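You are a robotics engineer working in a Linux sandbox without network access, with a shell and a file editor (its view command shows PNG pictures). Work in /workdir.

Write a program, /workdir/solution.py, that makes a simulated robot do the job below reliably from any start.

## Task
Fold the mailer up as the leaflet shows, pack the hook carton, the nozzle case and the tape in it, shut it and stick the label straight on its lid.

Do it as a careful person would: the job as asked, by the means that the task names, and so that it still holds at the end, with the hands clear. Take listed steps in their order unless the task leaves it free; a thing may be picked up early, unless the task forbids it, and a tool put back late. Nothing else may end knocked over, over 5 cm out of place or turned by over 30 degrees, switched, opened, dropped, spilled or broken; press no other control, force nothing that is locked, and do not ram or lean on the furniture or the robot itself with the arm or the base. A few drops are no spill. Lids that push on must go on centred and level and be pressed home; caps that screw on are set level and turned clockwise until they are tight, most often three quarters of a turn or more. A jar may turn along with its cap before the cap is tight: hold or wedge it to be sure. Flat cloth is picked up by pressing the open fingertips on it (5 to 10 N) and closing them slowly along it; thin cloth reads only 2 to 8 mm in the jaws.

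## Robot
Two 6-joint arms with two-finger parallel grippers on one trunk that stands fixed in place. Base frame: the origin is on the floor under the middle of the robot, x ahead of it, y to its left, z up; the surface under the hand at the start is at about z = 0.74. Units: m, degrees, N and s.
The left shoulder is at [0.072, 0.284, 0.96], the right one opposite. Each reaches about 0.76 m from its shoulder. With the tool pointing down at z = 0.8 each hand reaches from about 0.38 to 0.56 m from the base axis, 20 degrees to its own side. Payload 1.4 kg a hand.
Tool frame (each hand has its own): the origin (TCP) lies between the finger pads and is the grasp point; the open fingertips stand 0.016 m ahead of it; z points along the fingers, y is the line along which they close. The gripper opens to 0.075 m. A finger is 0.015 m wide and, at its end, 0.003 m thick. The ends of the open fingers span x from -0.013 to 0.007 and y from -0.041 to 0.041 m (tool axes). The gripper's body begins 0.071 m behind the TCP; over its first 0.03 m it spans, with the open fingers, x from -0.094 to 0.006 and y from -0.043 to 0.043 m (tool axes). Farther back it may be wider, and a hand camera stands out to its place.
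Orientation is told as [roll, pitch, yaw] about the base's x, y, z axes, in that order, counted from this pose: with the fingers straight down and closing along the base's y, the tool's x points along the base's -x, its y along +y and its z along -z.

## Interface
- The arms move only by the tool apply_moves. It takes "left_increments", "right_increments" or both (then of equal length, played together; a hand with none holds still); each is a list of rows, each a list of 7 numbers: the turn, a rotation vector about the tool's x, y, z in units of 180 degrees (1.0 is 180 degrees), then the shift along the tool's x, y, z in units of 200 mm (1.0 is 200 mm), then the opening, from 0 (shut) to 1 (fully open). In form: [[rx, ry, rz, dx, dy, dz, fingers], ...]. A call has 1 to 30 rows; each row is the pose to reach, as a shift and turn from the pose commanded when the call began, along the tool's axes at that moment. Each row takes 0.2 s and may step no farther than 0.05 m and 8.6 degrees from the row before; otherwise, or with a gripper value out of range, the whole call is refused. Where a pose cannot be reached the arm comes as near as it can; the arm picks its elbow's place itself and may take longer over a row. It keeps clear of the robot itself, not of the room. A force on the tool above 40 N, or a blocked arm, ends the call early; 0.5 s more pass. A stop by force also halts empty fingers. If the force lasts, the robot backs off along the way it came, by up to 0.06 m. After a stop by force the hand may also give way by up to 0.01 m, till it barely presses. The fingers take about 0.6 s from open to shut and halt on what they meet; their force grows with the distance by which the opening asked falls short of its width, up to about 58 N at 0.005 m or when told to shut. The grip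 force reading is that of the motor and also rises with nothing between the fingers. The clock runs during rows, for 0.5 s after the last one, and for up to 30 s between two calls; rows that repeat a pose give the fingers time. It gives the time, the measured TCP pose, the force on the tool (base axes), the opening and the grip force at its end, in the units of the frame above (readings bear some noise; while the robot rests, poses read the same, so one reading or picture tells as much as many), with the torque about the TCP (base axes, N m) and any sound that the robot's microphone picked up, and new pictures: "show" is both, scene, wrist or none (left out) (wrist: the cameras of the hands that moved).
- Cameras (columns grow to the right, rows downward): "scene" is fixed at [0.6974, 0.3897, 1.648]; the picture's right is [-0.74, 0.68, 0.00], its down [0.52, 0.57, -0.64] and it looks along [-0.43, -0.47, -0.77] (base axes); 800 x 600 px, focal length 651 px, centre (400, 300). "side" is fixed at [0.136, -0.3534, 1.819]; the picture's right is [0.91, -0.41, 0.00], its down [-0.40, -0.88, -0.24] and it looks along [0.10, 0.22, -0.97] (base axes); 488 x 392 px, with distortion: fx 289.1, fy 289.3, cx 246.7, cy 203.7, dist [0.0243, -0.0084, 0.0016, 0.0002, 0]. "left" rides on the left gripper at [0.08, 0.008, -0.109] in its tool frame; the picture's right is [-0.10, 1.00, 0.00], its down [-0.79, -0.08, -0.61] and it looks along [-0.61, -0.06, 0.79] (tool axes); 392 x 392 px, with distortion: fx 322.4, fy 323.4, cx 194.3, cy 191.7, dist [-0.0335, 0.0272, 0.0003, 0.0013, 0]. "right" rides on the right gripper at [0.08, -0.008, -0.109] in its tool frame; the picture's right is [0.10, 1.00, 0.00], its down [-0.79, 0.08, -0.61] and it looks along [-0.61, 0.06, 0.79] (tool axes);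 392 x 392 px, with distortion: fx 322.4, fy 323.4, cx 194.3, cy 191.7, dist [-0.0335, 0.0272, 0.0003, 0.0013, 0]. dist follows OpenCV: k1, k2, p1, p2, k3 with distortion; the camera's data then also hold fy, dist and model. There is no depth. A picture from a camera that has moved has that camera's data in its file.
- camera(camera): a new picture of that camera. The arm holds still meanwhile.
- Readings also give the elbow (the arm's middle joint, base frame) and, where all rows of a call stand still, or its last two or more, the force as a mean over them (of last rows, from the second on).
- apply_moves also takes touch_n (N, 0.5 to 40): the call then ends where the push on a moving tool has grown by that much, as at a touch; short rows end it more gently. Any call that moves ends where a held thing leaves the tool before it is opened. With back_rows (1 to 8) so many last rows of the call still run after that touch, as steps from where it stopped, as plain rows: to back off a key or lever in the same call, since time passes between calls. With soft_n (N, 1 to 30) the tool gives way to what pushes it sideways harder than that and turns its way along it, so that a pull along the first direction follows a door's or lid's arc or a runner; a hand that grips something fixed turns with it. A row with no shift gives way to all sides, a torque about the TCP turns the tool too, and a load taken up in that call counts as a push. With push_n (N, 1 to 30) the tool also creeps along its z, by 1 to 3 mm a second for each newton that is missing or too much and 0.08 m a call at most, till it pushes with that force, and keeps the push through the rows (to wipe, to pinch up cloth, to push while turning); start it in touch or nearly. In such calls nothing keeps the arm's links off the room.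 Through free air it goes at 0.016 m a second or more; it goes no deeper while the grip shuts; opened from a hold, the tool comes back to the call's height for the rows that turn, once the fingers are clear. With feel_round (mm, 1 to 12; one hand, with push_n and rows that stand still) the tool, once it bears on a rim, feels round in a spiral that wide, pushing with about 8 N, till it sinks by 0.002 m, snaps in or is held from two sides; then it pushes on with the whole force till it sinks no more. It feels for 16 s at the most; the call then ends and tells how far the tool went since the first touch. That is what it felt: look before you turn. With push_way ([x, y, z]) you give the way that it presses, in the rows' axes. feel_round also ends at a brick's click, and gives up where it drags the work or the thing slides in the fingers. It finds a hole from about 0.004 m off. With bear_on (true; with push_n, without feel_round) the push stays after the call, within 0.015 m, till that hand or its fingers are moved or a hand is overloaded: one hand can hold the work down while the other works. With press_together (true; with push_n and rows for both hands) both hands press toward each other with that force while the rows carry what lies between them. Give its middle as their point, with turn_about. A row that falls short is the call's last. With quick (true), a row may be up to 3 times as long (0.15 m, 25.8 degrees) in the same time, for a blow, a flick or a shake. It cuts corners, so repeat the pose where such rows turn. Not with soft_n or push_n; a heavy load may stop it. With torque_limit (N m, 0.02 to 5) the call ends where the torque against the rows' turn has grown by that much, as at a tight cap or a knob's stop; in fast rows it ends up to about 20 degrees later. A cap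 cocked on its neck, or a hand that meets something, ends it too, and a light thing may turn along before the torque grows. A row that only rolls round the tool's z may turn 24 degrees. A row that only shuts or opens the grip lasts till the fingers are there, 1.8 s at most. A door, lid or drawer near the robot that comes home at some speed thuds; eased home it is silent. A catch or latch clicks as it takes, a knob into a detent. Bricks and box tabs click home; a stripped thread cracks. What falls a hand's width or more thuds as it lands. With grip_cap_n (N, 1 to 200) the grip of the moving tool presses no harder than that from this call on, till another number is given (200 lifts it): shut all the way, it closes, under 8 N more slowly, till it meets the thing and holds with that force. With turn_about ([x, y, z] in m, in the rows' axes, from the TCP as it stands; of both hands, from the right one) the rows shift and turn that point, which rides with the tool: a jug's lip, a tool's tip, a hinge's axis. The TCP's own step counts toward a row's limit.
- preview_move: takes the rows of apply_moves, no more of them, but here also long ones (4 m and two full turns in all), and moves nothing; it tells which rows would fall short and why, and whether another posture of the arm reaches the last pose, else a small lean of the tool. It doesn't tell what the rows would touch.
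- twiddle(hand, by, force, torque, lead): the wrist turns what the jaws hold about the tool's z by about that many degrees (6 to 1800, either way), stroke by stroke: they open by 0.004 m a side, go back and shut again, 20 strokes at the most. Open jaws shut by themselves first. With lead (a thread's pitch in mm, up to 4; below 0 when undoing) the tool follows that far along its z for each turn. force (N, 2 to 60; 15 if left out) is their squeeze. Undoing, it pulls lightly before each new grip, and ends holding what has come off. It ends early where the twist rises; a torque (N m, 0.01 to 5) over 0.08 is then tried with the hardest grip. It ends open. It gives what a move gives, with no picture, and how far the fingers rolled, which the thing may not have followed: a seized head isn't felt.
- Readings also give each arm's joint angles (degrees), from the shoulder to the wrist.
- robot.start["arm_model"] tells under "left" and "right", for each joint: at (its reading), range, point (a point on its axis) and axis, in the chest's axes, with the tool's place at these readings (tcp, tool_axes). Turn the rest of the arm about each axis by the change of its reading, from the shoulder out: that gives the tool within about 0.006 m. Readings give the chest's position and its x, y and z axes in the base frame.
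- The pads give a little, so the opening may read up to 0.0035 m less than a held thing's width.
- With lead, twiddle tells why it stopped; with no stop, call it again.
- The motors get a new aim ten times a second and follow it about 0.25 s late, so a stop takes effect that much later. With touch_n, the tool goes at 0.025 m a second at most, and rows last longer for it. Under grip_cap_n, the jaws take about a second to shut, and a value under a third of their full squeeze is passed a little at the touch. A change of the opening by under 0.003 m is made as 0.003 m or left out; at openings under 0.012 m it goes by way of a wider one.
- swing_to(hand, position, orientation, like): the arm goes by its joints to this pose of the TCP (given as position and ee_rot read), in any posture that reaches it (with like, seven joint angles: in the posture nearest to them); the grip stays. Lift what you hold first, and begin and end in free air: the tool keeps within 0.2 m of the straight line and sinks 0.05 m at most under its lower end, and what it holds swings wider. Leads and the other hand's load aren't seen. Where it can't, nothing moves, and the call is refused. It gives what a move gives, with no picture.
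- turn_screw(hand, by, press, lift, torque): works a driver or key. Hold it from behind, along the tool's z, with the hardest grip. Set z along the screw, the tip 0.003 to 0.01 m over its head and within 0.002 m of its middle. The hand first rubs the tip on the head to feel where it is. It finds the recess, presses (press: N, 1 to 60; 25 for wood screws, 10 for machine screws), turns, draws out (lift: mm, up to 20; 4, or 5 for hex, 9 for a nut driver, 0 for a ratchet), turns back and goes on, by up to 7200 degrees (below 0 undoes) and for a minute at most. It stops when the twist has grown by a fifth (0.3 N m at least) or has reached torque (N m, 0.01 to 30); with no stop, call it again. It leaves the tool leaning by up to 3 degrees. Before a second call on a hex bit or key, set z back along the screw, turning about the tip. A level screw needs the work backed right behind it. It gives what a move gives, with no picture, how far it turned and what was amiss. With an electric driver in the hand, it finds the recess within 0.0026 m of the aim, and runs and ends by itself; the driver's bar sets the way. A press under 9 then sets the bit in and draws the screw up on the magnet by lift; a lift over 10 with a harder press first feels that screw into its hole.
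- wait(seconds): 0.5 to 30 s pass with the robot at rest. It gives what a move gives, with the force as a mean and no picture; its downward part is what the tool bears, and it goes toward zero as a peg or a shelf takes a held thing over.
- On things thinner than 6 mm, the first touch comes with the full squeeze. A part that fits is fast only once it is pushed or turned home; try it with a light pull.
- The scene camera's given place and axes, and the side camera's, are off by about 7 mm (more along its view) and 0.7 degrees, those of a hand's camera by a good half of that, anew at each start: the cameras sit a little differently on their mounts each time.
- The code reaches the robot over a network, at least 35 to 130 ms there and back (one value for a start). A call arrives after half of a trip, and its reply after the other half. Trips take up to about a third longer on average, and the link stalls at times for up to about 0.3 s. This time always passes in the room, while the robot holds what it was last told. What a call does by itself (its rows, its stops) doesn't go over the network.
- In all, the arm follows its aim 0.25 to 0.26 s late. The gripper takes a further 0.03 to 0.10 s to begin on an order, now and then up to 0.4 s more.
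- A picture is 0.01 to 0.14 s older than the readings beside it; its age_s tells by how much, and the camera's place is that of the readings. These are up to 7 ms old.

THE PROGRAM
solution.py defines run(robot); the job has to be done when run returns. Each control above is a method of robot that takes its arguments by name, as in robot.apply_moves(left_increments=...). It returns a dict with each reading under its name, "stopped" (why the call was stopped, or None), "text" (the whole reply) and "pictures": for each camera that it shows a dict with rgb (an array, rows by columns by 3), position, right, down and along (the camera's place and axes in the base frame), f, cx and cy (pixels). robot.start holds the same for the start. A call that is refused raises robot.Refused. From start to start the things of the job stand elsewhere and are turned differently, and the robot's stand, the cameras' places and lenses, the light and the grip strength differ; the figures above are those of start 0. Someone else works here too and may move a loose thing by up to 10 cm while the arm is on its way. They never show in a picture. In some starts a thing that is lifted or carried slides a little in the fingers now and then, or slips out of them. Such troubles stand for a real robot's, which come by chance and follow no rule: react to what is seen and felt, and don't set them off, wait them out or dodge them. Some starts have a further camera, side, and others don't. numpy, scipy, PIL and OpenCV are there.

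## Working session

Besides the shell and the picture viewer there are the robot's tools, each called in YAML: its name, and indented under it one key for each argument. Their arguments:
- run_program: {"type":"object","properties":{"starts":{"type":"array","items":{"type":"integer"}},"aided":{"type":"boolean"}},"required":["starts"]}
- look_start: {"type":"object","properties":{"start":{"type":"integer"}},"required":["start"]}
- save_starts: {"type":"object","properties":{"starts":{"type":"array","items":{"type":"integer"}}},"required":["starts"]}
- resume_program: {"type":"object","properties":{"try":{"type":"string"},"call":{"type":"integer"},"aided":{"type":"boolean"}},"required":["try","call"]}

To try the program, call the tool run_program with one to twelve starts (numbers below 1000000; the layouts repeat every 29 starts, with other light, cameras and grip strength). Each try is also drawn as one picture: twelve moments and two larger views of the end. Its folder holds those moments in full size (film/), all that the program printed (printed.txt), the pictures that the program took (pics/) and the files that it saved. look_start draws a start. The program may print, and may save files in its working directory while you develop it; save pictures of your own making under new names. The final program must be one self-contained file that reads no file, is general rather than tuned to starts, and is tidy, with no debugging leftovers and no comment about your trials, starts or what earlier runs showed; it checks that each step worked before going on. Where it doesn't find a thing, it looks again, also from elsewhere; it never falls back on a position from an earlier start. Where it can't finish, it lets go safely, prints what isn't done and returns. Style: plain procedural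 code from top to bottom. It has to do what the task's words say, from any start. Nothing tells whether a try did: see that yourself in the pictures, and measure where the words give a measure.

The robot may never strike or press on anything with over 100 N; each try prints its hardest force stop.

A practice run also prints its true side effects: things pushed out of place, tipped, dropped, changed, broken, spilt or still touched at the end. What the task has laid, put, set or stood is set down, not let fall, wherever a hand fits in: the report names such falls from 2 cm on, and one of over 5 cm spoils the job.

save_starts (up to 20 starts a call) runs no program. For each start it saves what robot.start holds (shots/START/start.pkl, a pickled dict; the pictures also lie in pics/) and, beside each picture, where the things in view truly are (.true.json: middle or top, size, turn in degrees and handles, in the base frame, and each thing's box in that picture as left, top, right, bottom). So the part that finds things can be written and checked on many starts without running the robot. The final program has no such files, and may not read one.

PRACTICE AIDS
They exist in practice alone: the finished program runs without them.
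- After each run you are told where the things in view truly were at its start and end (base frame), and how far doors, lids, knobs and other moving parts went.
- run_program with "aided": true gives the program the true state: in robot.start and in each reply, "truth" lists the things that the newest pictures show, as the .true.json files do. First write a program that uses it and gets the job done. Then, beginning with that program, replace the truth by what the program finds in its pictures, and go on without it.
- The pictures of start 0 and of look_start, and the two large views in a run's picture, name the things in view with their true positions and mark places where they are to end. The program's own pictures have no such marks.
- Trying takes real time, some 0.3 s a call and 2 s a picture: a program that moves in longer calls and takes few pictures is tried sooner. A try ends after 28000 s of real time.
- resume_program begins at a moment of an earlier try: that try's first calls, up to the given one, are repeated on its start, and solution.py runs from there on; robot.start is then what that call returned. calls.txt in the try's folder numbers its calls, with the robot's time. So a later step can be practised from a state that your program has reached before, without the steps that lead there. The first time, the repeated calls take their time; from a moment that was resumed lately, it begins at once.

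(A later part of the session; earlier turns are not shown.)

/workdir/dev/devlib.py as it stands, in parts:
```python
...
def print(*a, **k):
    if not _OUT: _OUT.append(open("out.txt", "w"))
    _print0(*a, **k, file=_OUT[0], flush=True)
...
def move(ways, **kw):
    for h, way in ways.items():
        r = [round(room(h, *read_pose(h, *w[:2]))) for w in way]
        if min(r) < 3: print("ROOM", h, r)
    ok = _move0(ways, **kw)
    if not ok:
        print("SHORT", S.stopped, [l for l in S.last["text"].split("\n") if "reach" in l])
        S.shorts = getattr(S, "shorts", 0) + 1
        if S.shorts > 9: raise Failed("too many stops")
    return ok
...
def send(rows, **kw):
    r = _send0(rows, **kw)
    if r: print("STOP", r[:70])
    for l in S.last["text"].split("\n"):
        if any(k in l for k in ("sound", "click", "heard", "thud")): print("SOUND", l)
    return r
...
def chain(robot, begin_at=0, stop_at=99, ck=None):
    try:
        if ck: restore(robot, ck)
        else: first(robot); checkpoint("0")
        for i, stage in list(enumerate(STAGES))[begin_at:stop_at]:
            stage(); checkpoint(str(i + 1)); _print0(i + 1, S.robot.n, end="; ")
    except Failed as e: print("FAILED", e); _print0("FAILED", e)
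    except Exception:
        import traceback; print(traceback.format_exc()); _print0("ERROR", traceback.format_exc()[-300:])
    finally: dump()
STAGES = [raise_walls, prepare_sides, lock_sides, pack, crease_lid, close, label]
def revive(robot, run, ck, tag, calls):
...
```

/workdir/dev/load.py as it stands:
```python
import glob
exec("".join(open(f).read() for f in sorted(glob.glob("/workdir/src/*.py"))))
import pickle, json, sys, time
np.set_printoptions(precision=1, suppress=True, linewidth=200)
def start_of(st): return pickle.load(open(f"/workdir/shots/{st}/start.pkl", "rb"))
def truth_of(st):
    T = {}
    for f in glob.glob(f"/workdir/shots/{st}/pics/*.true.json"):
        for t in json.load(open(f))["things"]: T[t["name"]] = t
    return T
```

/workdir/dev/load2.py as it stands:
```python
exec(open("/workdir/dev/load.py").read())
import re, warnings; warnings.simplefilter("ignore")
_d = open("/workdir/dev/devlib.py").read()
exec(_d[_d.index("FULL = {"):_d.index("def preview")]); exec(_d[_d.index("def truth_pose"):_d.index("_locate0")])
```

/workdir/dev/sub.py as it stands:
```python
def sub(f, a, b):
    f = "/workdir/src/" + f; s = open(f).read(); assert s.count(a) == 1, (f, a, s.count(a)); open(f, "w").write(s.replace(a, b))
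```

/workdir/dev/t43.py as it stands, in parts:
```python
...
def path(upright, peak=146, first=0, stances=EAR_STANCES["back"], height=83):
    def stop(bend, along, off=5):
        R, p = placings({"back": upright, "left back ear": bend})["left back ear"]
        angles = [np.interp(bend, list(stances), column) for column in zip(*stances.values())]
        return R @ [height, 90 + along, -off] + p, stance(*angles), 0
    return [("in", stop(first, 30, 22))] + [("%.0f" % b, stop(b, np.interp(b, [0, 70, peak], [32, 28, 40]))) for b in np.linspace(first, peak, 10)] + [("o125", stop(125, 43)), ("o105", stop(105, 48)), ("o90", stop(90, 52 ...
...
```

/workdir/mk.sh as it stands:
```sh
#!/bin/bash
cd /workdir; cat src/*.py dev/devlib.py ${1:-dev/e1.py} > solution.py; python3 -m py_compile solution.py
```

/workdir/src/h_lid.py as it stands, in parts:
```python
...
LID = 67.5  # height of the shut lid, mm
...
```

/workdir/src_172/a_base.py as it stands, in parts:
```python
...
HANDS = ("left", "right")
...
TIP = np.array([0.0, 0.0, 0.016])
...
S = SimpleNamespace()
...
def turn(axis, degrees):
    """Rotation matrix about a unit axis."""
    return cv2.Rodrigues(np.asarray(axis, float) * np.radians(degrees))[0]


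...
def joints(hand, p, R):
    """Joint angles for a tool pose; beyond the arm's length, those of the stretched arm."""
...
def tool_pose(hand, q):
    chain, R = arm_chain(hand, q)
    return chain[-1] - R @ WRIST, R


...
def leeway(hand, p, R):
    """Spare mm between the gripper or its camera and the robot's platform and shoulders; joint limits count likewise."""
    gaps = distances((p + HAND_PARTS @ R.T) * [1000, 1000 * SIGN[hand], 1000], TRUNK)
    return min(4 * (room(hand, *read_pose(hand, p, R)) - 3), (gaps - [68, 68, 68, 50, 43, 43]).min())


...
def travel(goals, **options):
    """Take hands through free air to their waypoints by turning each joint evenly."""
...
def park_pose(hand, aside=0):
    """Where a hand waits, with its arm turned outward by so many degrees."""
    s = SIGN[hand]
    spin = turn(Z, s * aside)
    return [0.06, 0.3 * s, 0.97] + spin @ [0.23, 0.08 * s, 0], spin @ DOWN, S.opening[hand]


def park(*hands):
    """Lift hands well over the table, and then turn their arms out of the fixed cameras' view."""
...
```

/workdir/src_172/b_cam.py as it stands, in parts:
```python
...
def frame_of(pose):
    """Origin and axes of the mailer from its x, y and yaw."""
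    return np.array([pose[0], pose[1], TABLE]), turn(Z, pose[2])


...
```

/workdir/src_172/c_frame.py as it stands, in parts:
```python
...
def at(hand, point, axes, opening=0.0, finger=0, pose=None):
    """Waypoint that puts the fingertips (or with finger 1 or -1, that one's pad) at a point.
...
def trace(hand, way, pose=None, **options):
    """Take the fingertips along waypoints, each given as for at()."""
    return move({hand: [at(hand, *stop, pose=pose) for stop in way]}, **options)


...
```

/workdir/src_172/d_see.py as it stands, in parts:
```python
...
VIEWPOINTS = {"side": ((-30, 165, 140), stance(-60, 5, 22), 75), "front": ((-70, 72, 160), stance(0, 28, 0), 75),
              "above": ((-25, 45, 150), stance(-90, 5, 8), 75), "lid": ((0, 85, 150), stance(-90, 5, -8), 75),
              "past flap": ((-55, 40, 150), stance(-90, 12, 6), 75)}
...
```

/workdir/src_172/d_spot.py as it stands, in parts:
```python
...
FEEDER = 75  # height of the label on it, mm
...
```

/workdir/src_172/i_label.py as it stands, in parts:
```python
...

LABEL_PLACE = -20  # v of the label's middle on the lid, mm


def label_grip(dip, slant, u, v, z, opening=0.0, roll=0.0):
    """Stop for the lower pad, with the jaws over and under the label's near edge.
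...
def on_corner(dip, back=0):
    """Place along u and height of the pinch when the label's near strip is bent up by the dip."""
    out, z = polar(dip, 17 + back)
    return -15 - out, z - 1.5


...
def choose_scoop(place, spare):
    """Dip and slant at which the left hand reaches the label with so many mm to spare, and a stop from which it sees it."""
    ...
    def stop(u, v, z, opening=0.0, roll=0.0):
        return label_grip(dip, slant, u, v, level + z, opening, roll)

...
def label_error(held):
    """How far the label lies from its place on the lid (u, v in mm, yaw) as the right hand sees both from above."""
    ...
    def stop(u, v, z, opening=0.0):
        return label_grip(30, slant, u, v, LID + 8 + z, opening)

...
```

View /workdir/v/b.png

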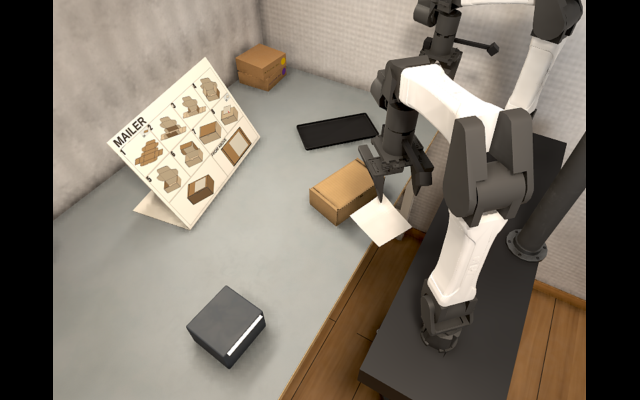

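```bash
cd /workdir && grep -n "VIEWPOINTS" -A3 src/*.py | head -30; cat > dev/path.py <<'EOF'
exec(open("/workdir/dev/load2.py").read())
np.set_printoptions(precision=0, suppress=True, linewidth=200)
S.errors={h:np.zeros(17) for h in HANDS}; S.opening={h:0 for h in HANDS}
S.pose=np.array([0.416,-0.019,-19]); place=np.array([0.414,0.471,-5])
dip,slant,_=choose_scoop(place,0); print(dip,slant)
u,z=on_corner(dip)
last=label_grip(dip,slant,*([0,-270,FEEDER]+turn(X,24)@[u,310,z]),0,24)
p0,R0,_=at("left",*last,pose=place)
origin,axes=frame_of(S.pose)
pl=np.r_[(origin+axes@[-0.001,-0.02,0])[:2],S.pose[2]]
u,z=on_corner(30)
p1,R1,_=at("left",*label_grip(30,slant,u,40,LID+88),pose=pl)
q=np.linspace(joints("left",p0,R0),joints("left",p1,R1),9)
pr,Rr,op=at("right",*VIEWPOINTS["lid"])
qr=np.linspace(joints("right",*park_pose("right")[:2]),joints("right",pr,Rr),9)
loc=lambda p:axes.T@(p-origin)*1000
G=label_grip(0,slant,0,0,0)[1]
for a,b in zip(q,qr):
    p,R=tool_pose("left",a); t=p+R@TIP; L=R@G.T
    p2,R2=tool_pose("right",b)
    print(a,"tip",loc(t),"farL",loc(t+L@[0.075,0.01,0]),"farR",loc(t+L@[0.075,-0.09,0]),"nearR",loc(t+L@[-0.015,-0.09,0]),"R fingers",loc(p2+R2@[0,op/2,0.016]),loc(p2+R2@[0,-op/2,0.016]))
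EOF
python3 dev/path.py; grep -h "^off\|^shut" runs/1[4-6]*_start*/out.txt | head -70
```

```text
src/d_see.py:207:VIEWPOINTS = {"side": ((-30, 165, 140), stance(-60, 5, 22), 75), "front": ((-70, 72, 160), stance(0, 28, 0), 75),
src/d_see.py-208-              "above": ((-25, 45, 150), stance(-90, 5, 8), 75), "lid": ((0, 85, 150), stance(-90, 5, -8), 75),
src/d_see.py-209-              "past flap": ((-55, 40, 150), stance(-90, 12, 6), 75)}
src/d_see.py-210-
--
src/d_see.py:226:            travel({hand: at(hand, *VIEWPOINTS[viewpoint]) for hand in hands})
src/d_see.py-227-        views = [look(name) for name in (*S.fixed, *HANDS)]
src/d_see.py-228-        guess = last_state()
src/d_see.py-229-        state, share = fit_mailer(views, guess, doubt)
--
src/i_label.py:108:    travel({"left": at("left", *stop(u, 40, 80), pose=place), "right": at("right", *VIEWPOINTS["lid"])})
src/i_label.py-109-    trace("left", [stop(u, 40, z)], place, step=0.008)
src/i_label.py-110-    S.tag = "laid"  #dev
src/i_label.py-111-    for attempt in range(5):
35 20
[-51.   6. 117.  28.  46.  24.] tip [-192.  465.  210.] farL [-139.  505.  175.] farR [-116.  417.  134.] nearR [-183.  378.  181.] R fingers [ -14. -347.  214.] [  11. -418.  214.]
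[-41.   7. 121.  19.  51.  33.] tip [-142.  431.  192.] farL [-88. 468. 155.] farR [-70. 378. 116.] nearR [-137.  344.  166.] R fingers [  -1. -322.  210.] [  33. -388.  212.]
[-30.   8. 124.  10.  55.  42.] tip [-97. 388. 177.] farL [-42. 423. 138.] farR [-28. 330. 102.] nearR [-96. 300. 153.] R fingers [   8. -293.  205.] [  52. -353.  208.]
[-20.   9. 128.   2.  59.  51.] tip [-60. 337. 165.] farL [ -3. 369. 125.] farR [  9. 275.  92.] nearR [-60. 248. 143.] R fingers [  13. -261.  199.] [  66. -314.  202.]
[-10.   9. 132.  -7.  64.  60.] tip [-31. 279. 156.] farL [ 27. 307. 116.] farR [ 37. 212.  87.] nearR [-34. 189. 137.] R fingers [  14. -227.  191.] [  74. -271.  195.]
[  1.  10. 136. -16.  68.  69.] tip [-13. 215. 150.] farL [ 47. 241. 111.] farR [ 55. 144.  87.] nearR [-18. 125. 136.] R fingers [   9. -192.  182.] [  76. -225.  187.]
[ 11.  11. 140. -24.  72.  78.] tip [ -6. 149. 148.] farL [ 55. 171. 110.] farR [61. 72. 92.] nearR [-13.  59. 140.] R fingers [  -1. -155.  172.] [  71. -178.  177.]
[ 21.  11. 144. -33.  77.  87.] tip [-12.  83. 150.] farL [ 51.  99. 112.] farR [ 55.   0. 102.] nearR [-22.  -7. 149.] R fingers [ -16. -120.  160.] [  58. -131.  166.]
[ 32.  12. 148. -41.  81.  96.] tip [-31.  20. 155.] farL [ 34.  30. 118.] farR [ 34. -70. 118.] nearR [-44. -70. 163.] R fingers [-37. -85. 147.] [ 37. -85. 153.]
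shut ([0.341, 0.285, 0.823], -98.0, 0, [0.814, 0.832])
off ([0.329, 0.277, 0.862], -101.0, 49, [0.815, 0.91])
shut ([0.429, 0.386, 0.824], -114.0, 0, [0.814, 0.833])
off ([0.418, 0.382, 0.863], -117.0, 50, [0.815, 0.911])
shut ([0.371, 0.403, 0.824], -99.0, 0, [0.815, 0.833])
off ([0.362, 0.397, 0.863], -103.0, 50, [0.815, 0.911])
shut ([0.446, 0.428, 0.824], -87.0, 0, [0.814, 0.834])
off ([0.44, 0.421, 0.863], -89.0, 49, [0.815, 0.91])
shut ([0.37, 0.402, 0.824], -99.0, 0, [0.815, 0.833])
off ([0.362, 0.398, 0.863], -102.0, 50, [0.815, 0.911])
shut ([0.416, 0.241, 0.824], -88.0, 0, [0.814, 0.833])
off ([0.408, 0.232, 0.862], -91.0, 49, [0.815, 0.91])
shut ([0.342, 0.285, 0.824], -98.0, 0, [0.815, 0.832])
off ([0.332, 0.277, 0.861], -101.0, 47, [0.815, 0.907])
shut ([0.412, 0.303, 0.826], -76.0, 0, [0.814, 0.837])
off ([0.405, 0.296, 0.864], -77.0, 52, [0.815, 0.914])
shut ([0.388, 0.372, 0.824], -120.0, 0, [0.814, 0.833])
off ([0.378, 0.37, 0.863], -123.0, 50, [0.815, 0.911])
shut ([0.29, 0.363, 0.829], -79.0, 0, [0.814, 0.843])
off ([0.288, 0.354, 0.865], -76.0, 55, [0.815, 0.916])
shut ([0.387, 0.368, 0.824], -116.0, 0, [0.814, 0.833])
off ([0.374, 0.366, 0.863], -120.0, 50, [0.815, 0.911])
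shut ([0.462, 0.259, 0.824], -101.0, 0, [0.814, 0.833])
off ([0.453, 0.254, 0.862], -103.0, 48, [0.815, 0.909])
off ([0.293, 0.356, 0.863], -74.0, 51, [0.815, 0.91])
shut ([0.29, 0.363, 0.829], -79.0, 0, [0.814, 0.844])
off ([0.271, 0.337, 0.906], -82.0, 74, [0.845, 0.966])
shut ([0.342, 0.301, 0.829], -65.0, 0, [0.814, 0.843])
off ([0.328, 0.279, 0.908], -69.0, 73, [0.85, 0.967])
shut ([0.418, 0.241, 0.824], -89.0, 0, [0.815, 0.832])
off ([0.409, 0.225, 0.908], -94.0, 54, [0.858, 0.959])
shut ([0.446, 0.429, 0.824], -87.0, 0, [0.815, 0.834])
off ([0.439, 0.413, 0.906], -92.0, 55, [0.855, 0.958])
shut ([0.443, 0.262, 0.824], -93.0, 0, [0.814, 0.833])
off ([0.434, 0.247, 0.907], -99.0, 55, [0.856, 0.958])
shut ([0.541, 0.353, 0.824], -84.0, 0, [0.815, 0.833])
off ([0.531, 0.335, 0.906], -89.0, 54, [0.855, 0.957])
shut ([0.445, 0.464, 0.824], -112.0, 0, [0.814, 0.834])
off ([0.429, 0.454, 0.91], -117.0, 54, [0.86, 0.961])
shut ([0.453, 0.414, 0.824], -85.0, 0, [0.815, 0.833])
off ([0.444, 0.396, 0.909], -90.0, 55, [0.858, 0.96])
shut ([0.385, 0.387, 0.824], -98.0, 0, [0.815, 0.833])
off ([0.378, 0.375, 0.908], -103.0, 55, [0.856, 0.96])
shut ([0.331, 0.31, 0.824], -101.0, 0, [0.815, 0.833])
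off ([0.321, 0.297, 0.909], -106.0, 54, [0.858, 0.96])
shut ([0.332, 0.306, 0.824], -123.0, 0, [0.814, 0.833])
off ([0.314, 0.299, 0.91], -128.0, 54, [0.859, 0.96])
shut ([0.414, 0.471, 0.824], -95.0, 0, [0.814, 0.834])
off ([0.405, 0.458, 0.908], -100.0, 55, [0.856, 0.959])
shut ([0.337, 0.407, 0.824], -71.0, 0, [0.814, 0.833])
off ([0.327, 0.39, 0.91], -75.0, 54, [0.859, 0.961])
shut ([0.429, 0.386, 0.824], -114.0, 0, [0.815, 0.833])
off ([0.413, 0.377, 0.908], -119.0, 54, [0.857, 0.959])
shut ([0.466, 0.378, 0.824], -75.0, 0, [0.815, 0.833])
off ([0.456, 0.36, 0.906], -80.0, 54, [0.855, 0.957])
shut ([0.332, 0.39, 0.824], -97.0, 0, [0.814, 0.833])
off ([0.322, 0.375, 0.91], -102.0, 55, [0.859, 0.961])
shut ([0.344, 0.284, 0.823], -99.0, 0, [0.814, 0.832])
off ([0.328, 0.266, 0.906], -105.0, 54, [0.856, 0.957])
shut ([0.424, 0.314, 0.824], -117.0, 0, [0.814, 0.833])
off ([0.407, 0.305, 0.907], -121.0, 54, [0.856, 0.957])
shut ([0.286, 0.362, 0.815], -79.0, 0, [0.814, 0.816])
off ([0.286, 0.362, 0.815], -79.0, 0, [0.814, 0.816])
shut ([0.286, 0.362, 0.815], -79.0, 0, [0.814, 0.816])
off ([0.286, 0.362, 0.815], -79.0, 0, [0.814, 0.816])
shut ([0.286, 0.362, 0.815], -79.0, 0, [0.814, 0.816])
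off ([0.286, 0.362, 0.815], -79.0, 0, [0.814, 0.816])
shut ([0.42, 0.359, 0.824], -86.0, 0, [0.814, 0.833])
off ([0.408, 0.342, 0.91], -91.0, 54, [0.86, 0.961])
shut ([0.462, 0.259, 0.824], -101.0, 0, [0.815, 0.833])
```

```bash
cd /workdir && python3 - <<'EOF'
import sys; sys.path.insert(0,'dev')
from sub import sub
sub('i_label.py','''    travel({"left": at("left", *stop(u, 40, 80), pose=place), "right": at("right", *VIEWPOINTS["lid"])})
    trace("left", [stop(u, 40, z)], place, step=0.008)
    S.tag = "laid"  #dev
    for attempt in range(5):
        error = label_error(held=True)
        if error is None and not attempt:
            trace("left", [stop(u, 40, 80)], place)
            return False
        if error is None or (np.abs(error) < [1.5, 3, 1.2]).all():
            break
        place = place - np.r_[axes[:2, :2] @ error[:2] / 1000, error[2]]
        trace("left", [stop(u, 40, z)], place, step=0.004, swing=2)
''','''    S.tag = "laid"  #dev
    for _ in range(2):
        travel({"left": at("left", *stop(u, 40, LABEL_CARRY), pose=place)})
        trace("left", [stop(u, 40, z)], place, step=0.008)
        travel({"right": at("right", *VIEWPOINTS["lid"])})
        error = label_error(held=True)
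        if error is not None:
            break
        park("right")
        trace("left", [stop(u, 40, LABEL_CARRY)], place)
    else:
        return False
    for _ in range(5):
        if error is None or (np.abs(error) < [1.5, 3, 1.2]).all():
            break
        place = place - np.r_[axes[:2, :2] @ error[:2] / 1000, error[2]]
        trace("left", [stop(u, 40, z)], place, step=0.004, swing=2)
        error = label_error(held=True)
''')
sub('i_label.py','''on the lid, mm
''','''on the lid, mm
LABEL_CARRY = 140  # mm over the lid, so that the drooping label clears the box
''')
EOF
sed -i 's/S.shorts > 9/S.shorts > 30/' dev/devlib.py
python3 - <<'EOF'
p='/workdir/dev/devlib.py'; s=open(p).read()
s=s.replace('''    if r: print("STOP", r[:70])''','''    if r:
        import traceback
        print("STOP", r[:110], "c%d" % S.robot.n, " ".join("%s:%d" % (f.name, f.lineno) for f in traceback.extract_stack()[-8:-1] if f.name not in ("move", "send", "chain", "run")))''')
open(p,'w').write(s)
EOF
sed -i 's/LID+88/LID+148/' dev/path.py; cat >> dev/path.py <<'EOF'
for pose in ([0.416,-0.019,-19],[0.38,0.0,-10],[0.46,-0.04,-25],[0.42,0.03,0]):
    S.pose=np.array(pose); origin,axes=frame_of(S.pose); pl=np.r_[(origin+axes@[-0.001,-0.02,0])[:2],S.pose[2]]
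    print(pose,[[round(leeway("left",*at("left",*label_grip(30,sl,u,40,LID+h),pose=pl)[:2])) for h in (16,88,148)] for sl in (10,20,30,45)])
    pr,Rr,op=at("right",*VIEWPOINTS["lid"])
    print([ (axes.T@(tool_pose("right",b)[0]-origin)*1000)[2].round() for b in np.linspace(joints("right",*park_pose("right")[:2]),joints("right",pr,Rr),7)])
EOF
python3 dev/path.py; ./mk.sh dev/e4.py
```

```text
35 20
[-51.   6. 117.  28.  46.  24.] tip [-192.  465.  210.] farL [-139.  505.  175.] farR [-116.  417.  134.] nearR [-183.  378.  181.] R fingers [ -14. -347.  214.] [  11. -418.  214.]
[-41.   6. 120.  21.  51.  33.] tip [-144.  428.  202.] farL [-90. 465. 165.] farR [-72. 375. 126.] nearR [-139.  341.  176.] R fingers [  -1. -322.  210.] [  33. -388.  212.]
[-30.   5. 123.  15.  55.  42.] tip [-101.  384.  196.] farL [-46. 418. 158.] farR [-32. 326. 122.] nearR [-99. 296. 172.] R fingers [   8. -293.  205.] [  52. -353.  208.]
[-20.   4. 126.   9.  59.  51.] tip [-65. 332. 193.] farL [ -9. 364. 154.] farR [  3. 271. 121.] nearR [-66. 244. 172.] R fingers [  13. -261.  199.] [  66. -314.  202.]
[-10.   3. 129.   2.  64.  60.] tip [-37. 275. 192.] farL [ 21. 304. 153.] farR [ 31. 209. 123.] nearR [-40. 186. 174.] R fingers [  14. -227.  191.] [  74. -271.  195.]
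[  1.   2. 133.  -4.  68.  69.] tip [-19. 213. 194.] farL [ 41. 239. 155.] farR [ 49. 142. 130.] nearR [-24. 123. 180.] R fingers [   9. -192.  182.] [  76. -225.  187.]
[ 11.   1. 136. -11.  72.  78.] tip [-12. 149. 199.] farL [ 50. 170. 160.] farR [ 56.  72. 142.] nearR [-18.  58. 190.] R fingers [  -1. -155.  172.] [  71. -178.  177.]
[ 21.   0. 139. -17.  77.  87.] tip [-15.  83. 206.] farL [ 48. 100. 168.] farR [ 52.   0. 158.] nearR [-25.  -7. 205.] R fingers [ -16. -120.  160.] [  58. -131.  166.]
[ 32.  -1. 142. -23.  81.  96.] tip [-31.  20. 216.] farL [ 34.  30. 178.] farR [ 34. -70. 178.] nearR [-44. -70. 223.] R fingers [-37. -85. 147.] [ 37. -85. 153.]
[0.416, -0.019, -19] [[59, 62, 62], [73, 74, 74], [81, 84, 84], [97, 97, 97]]
[np.float64(230.0), np.float64(226.0), np.float64(219.0), np.float64(209.0), np.float64(197.0), np.float64(183.0), np.float64(166.0)]
[0.38, 0.0, -10] [[19, 23, 23], [24, 42, 42], [28, 52, 55], [20, 68, 68]]
[np.float64(230.0), np.float64(224.0), np.float64(216.0), np.float64(207.0), np.float64(195.0), np.float64(181.0), np.float64(166.0)]
[0.46, -0.04, -25] [[85, 85, 85], [95, 95, 95], [104, 104, 104], [119, 119, 119]]
[np.float64(230.0), np.float64(228.0), np.float64(223.0), np.float64(214.0), np.float64(201.0), np.float64(185.0), np.float64(166.0)]
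[0.42, 0.03, 0] [[7, 7, 7], [28, 28, 28], [32, 42, 42], [12, 55, 55]]
[np.float64(230.0), np.float64(229.0), np.float64(224.0), np.float64(215.0), np.float64(202.0), np.float64(186.0), np.float64(166.0)]
```

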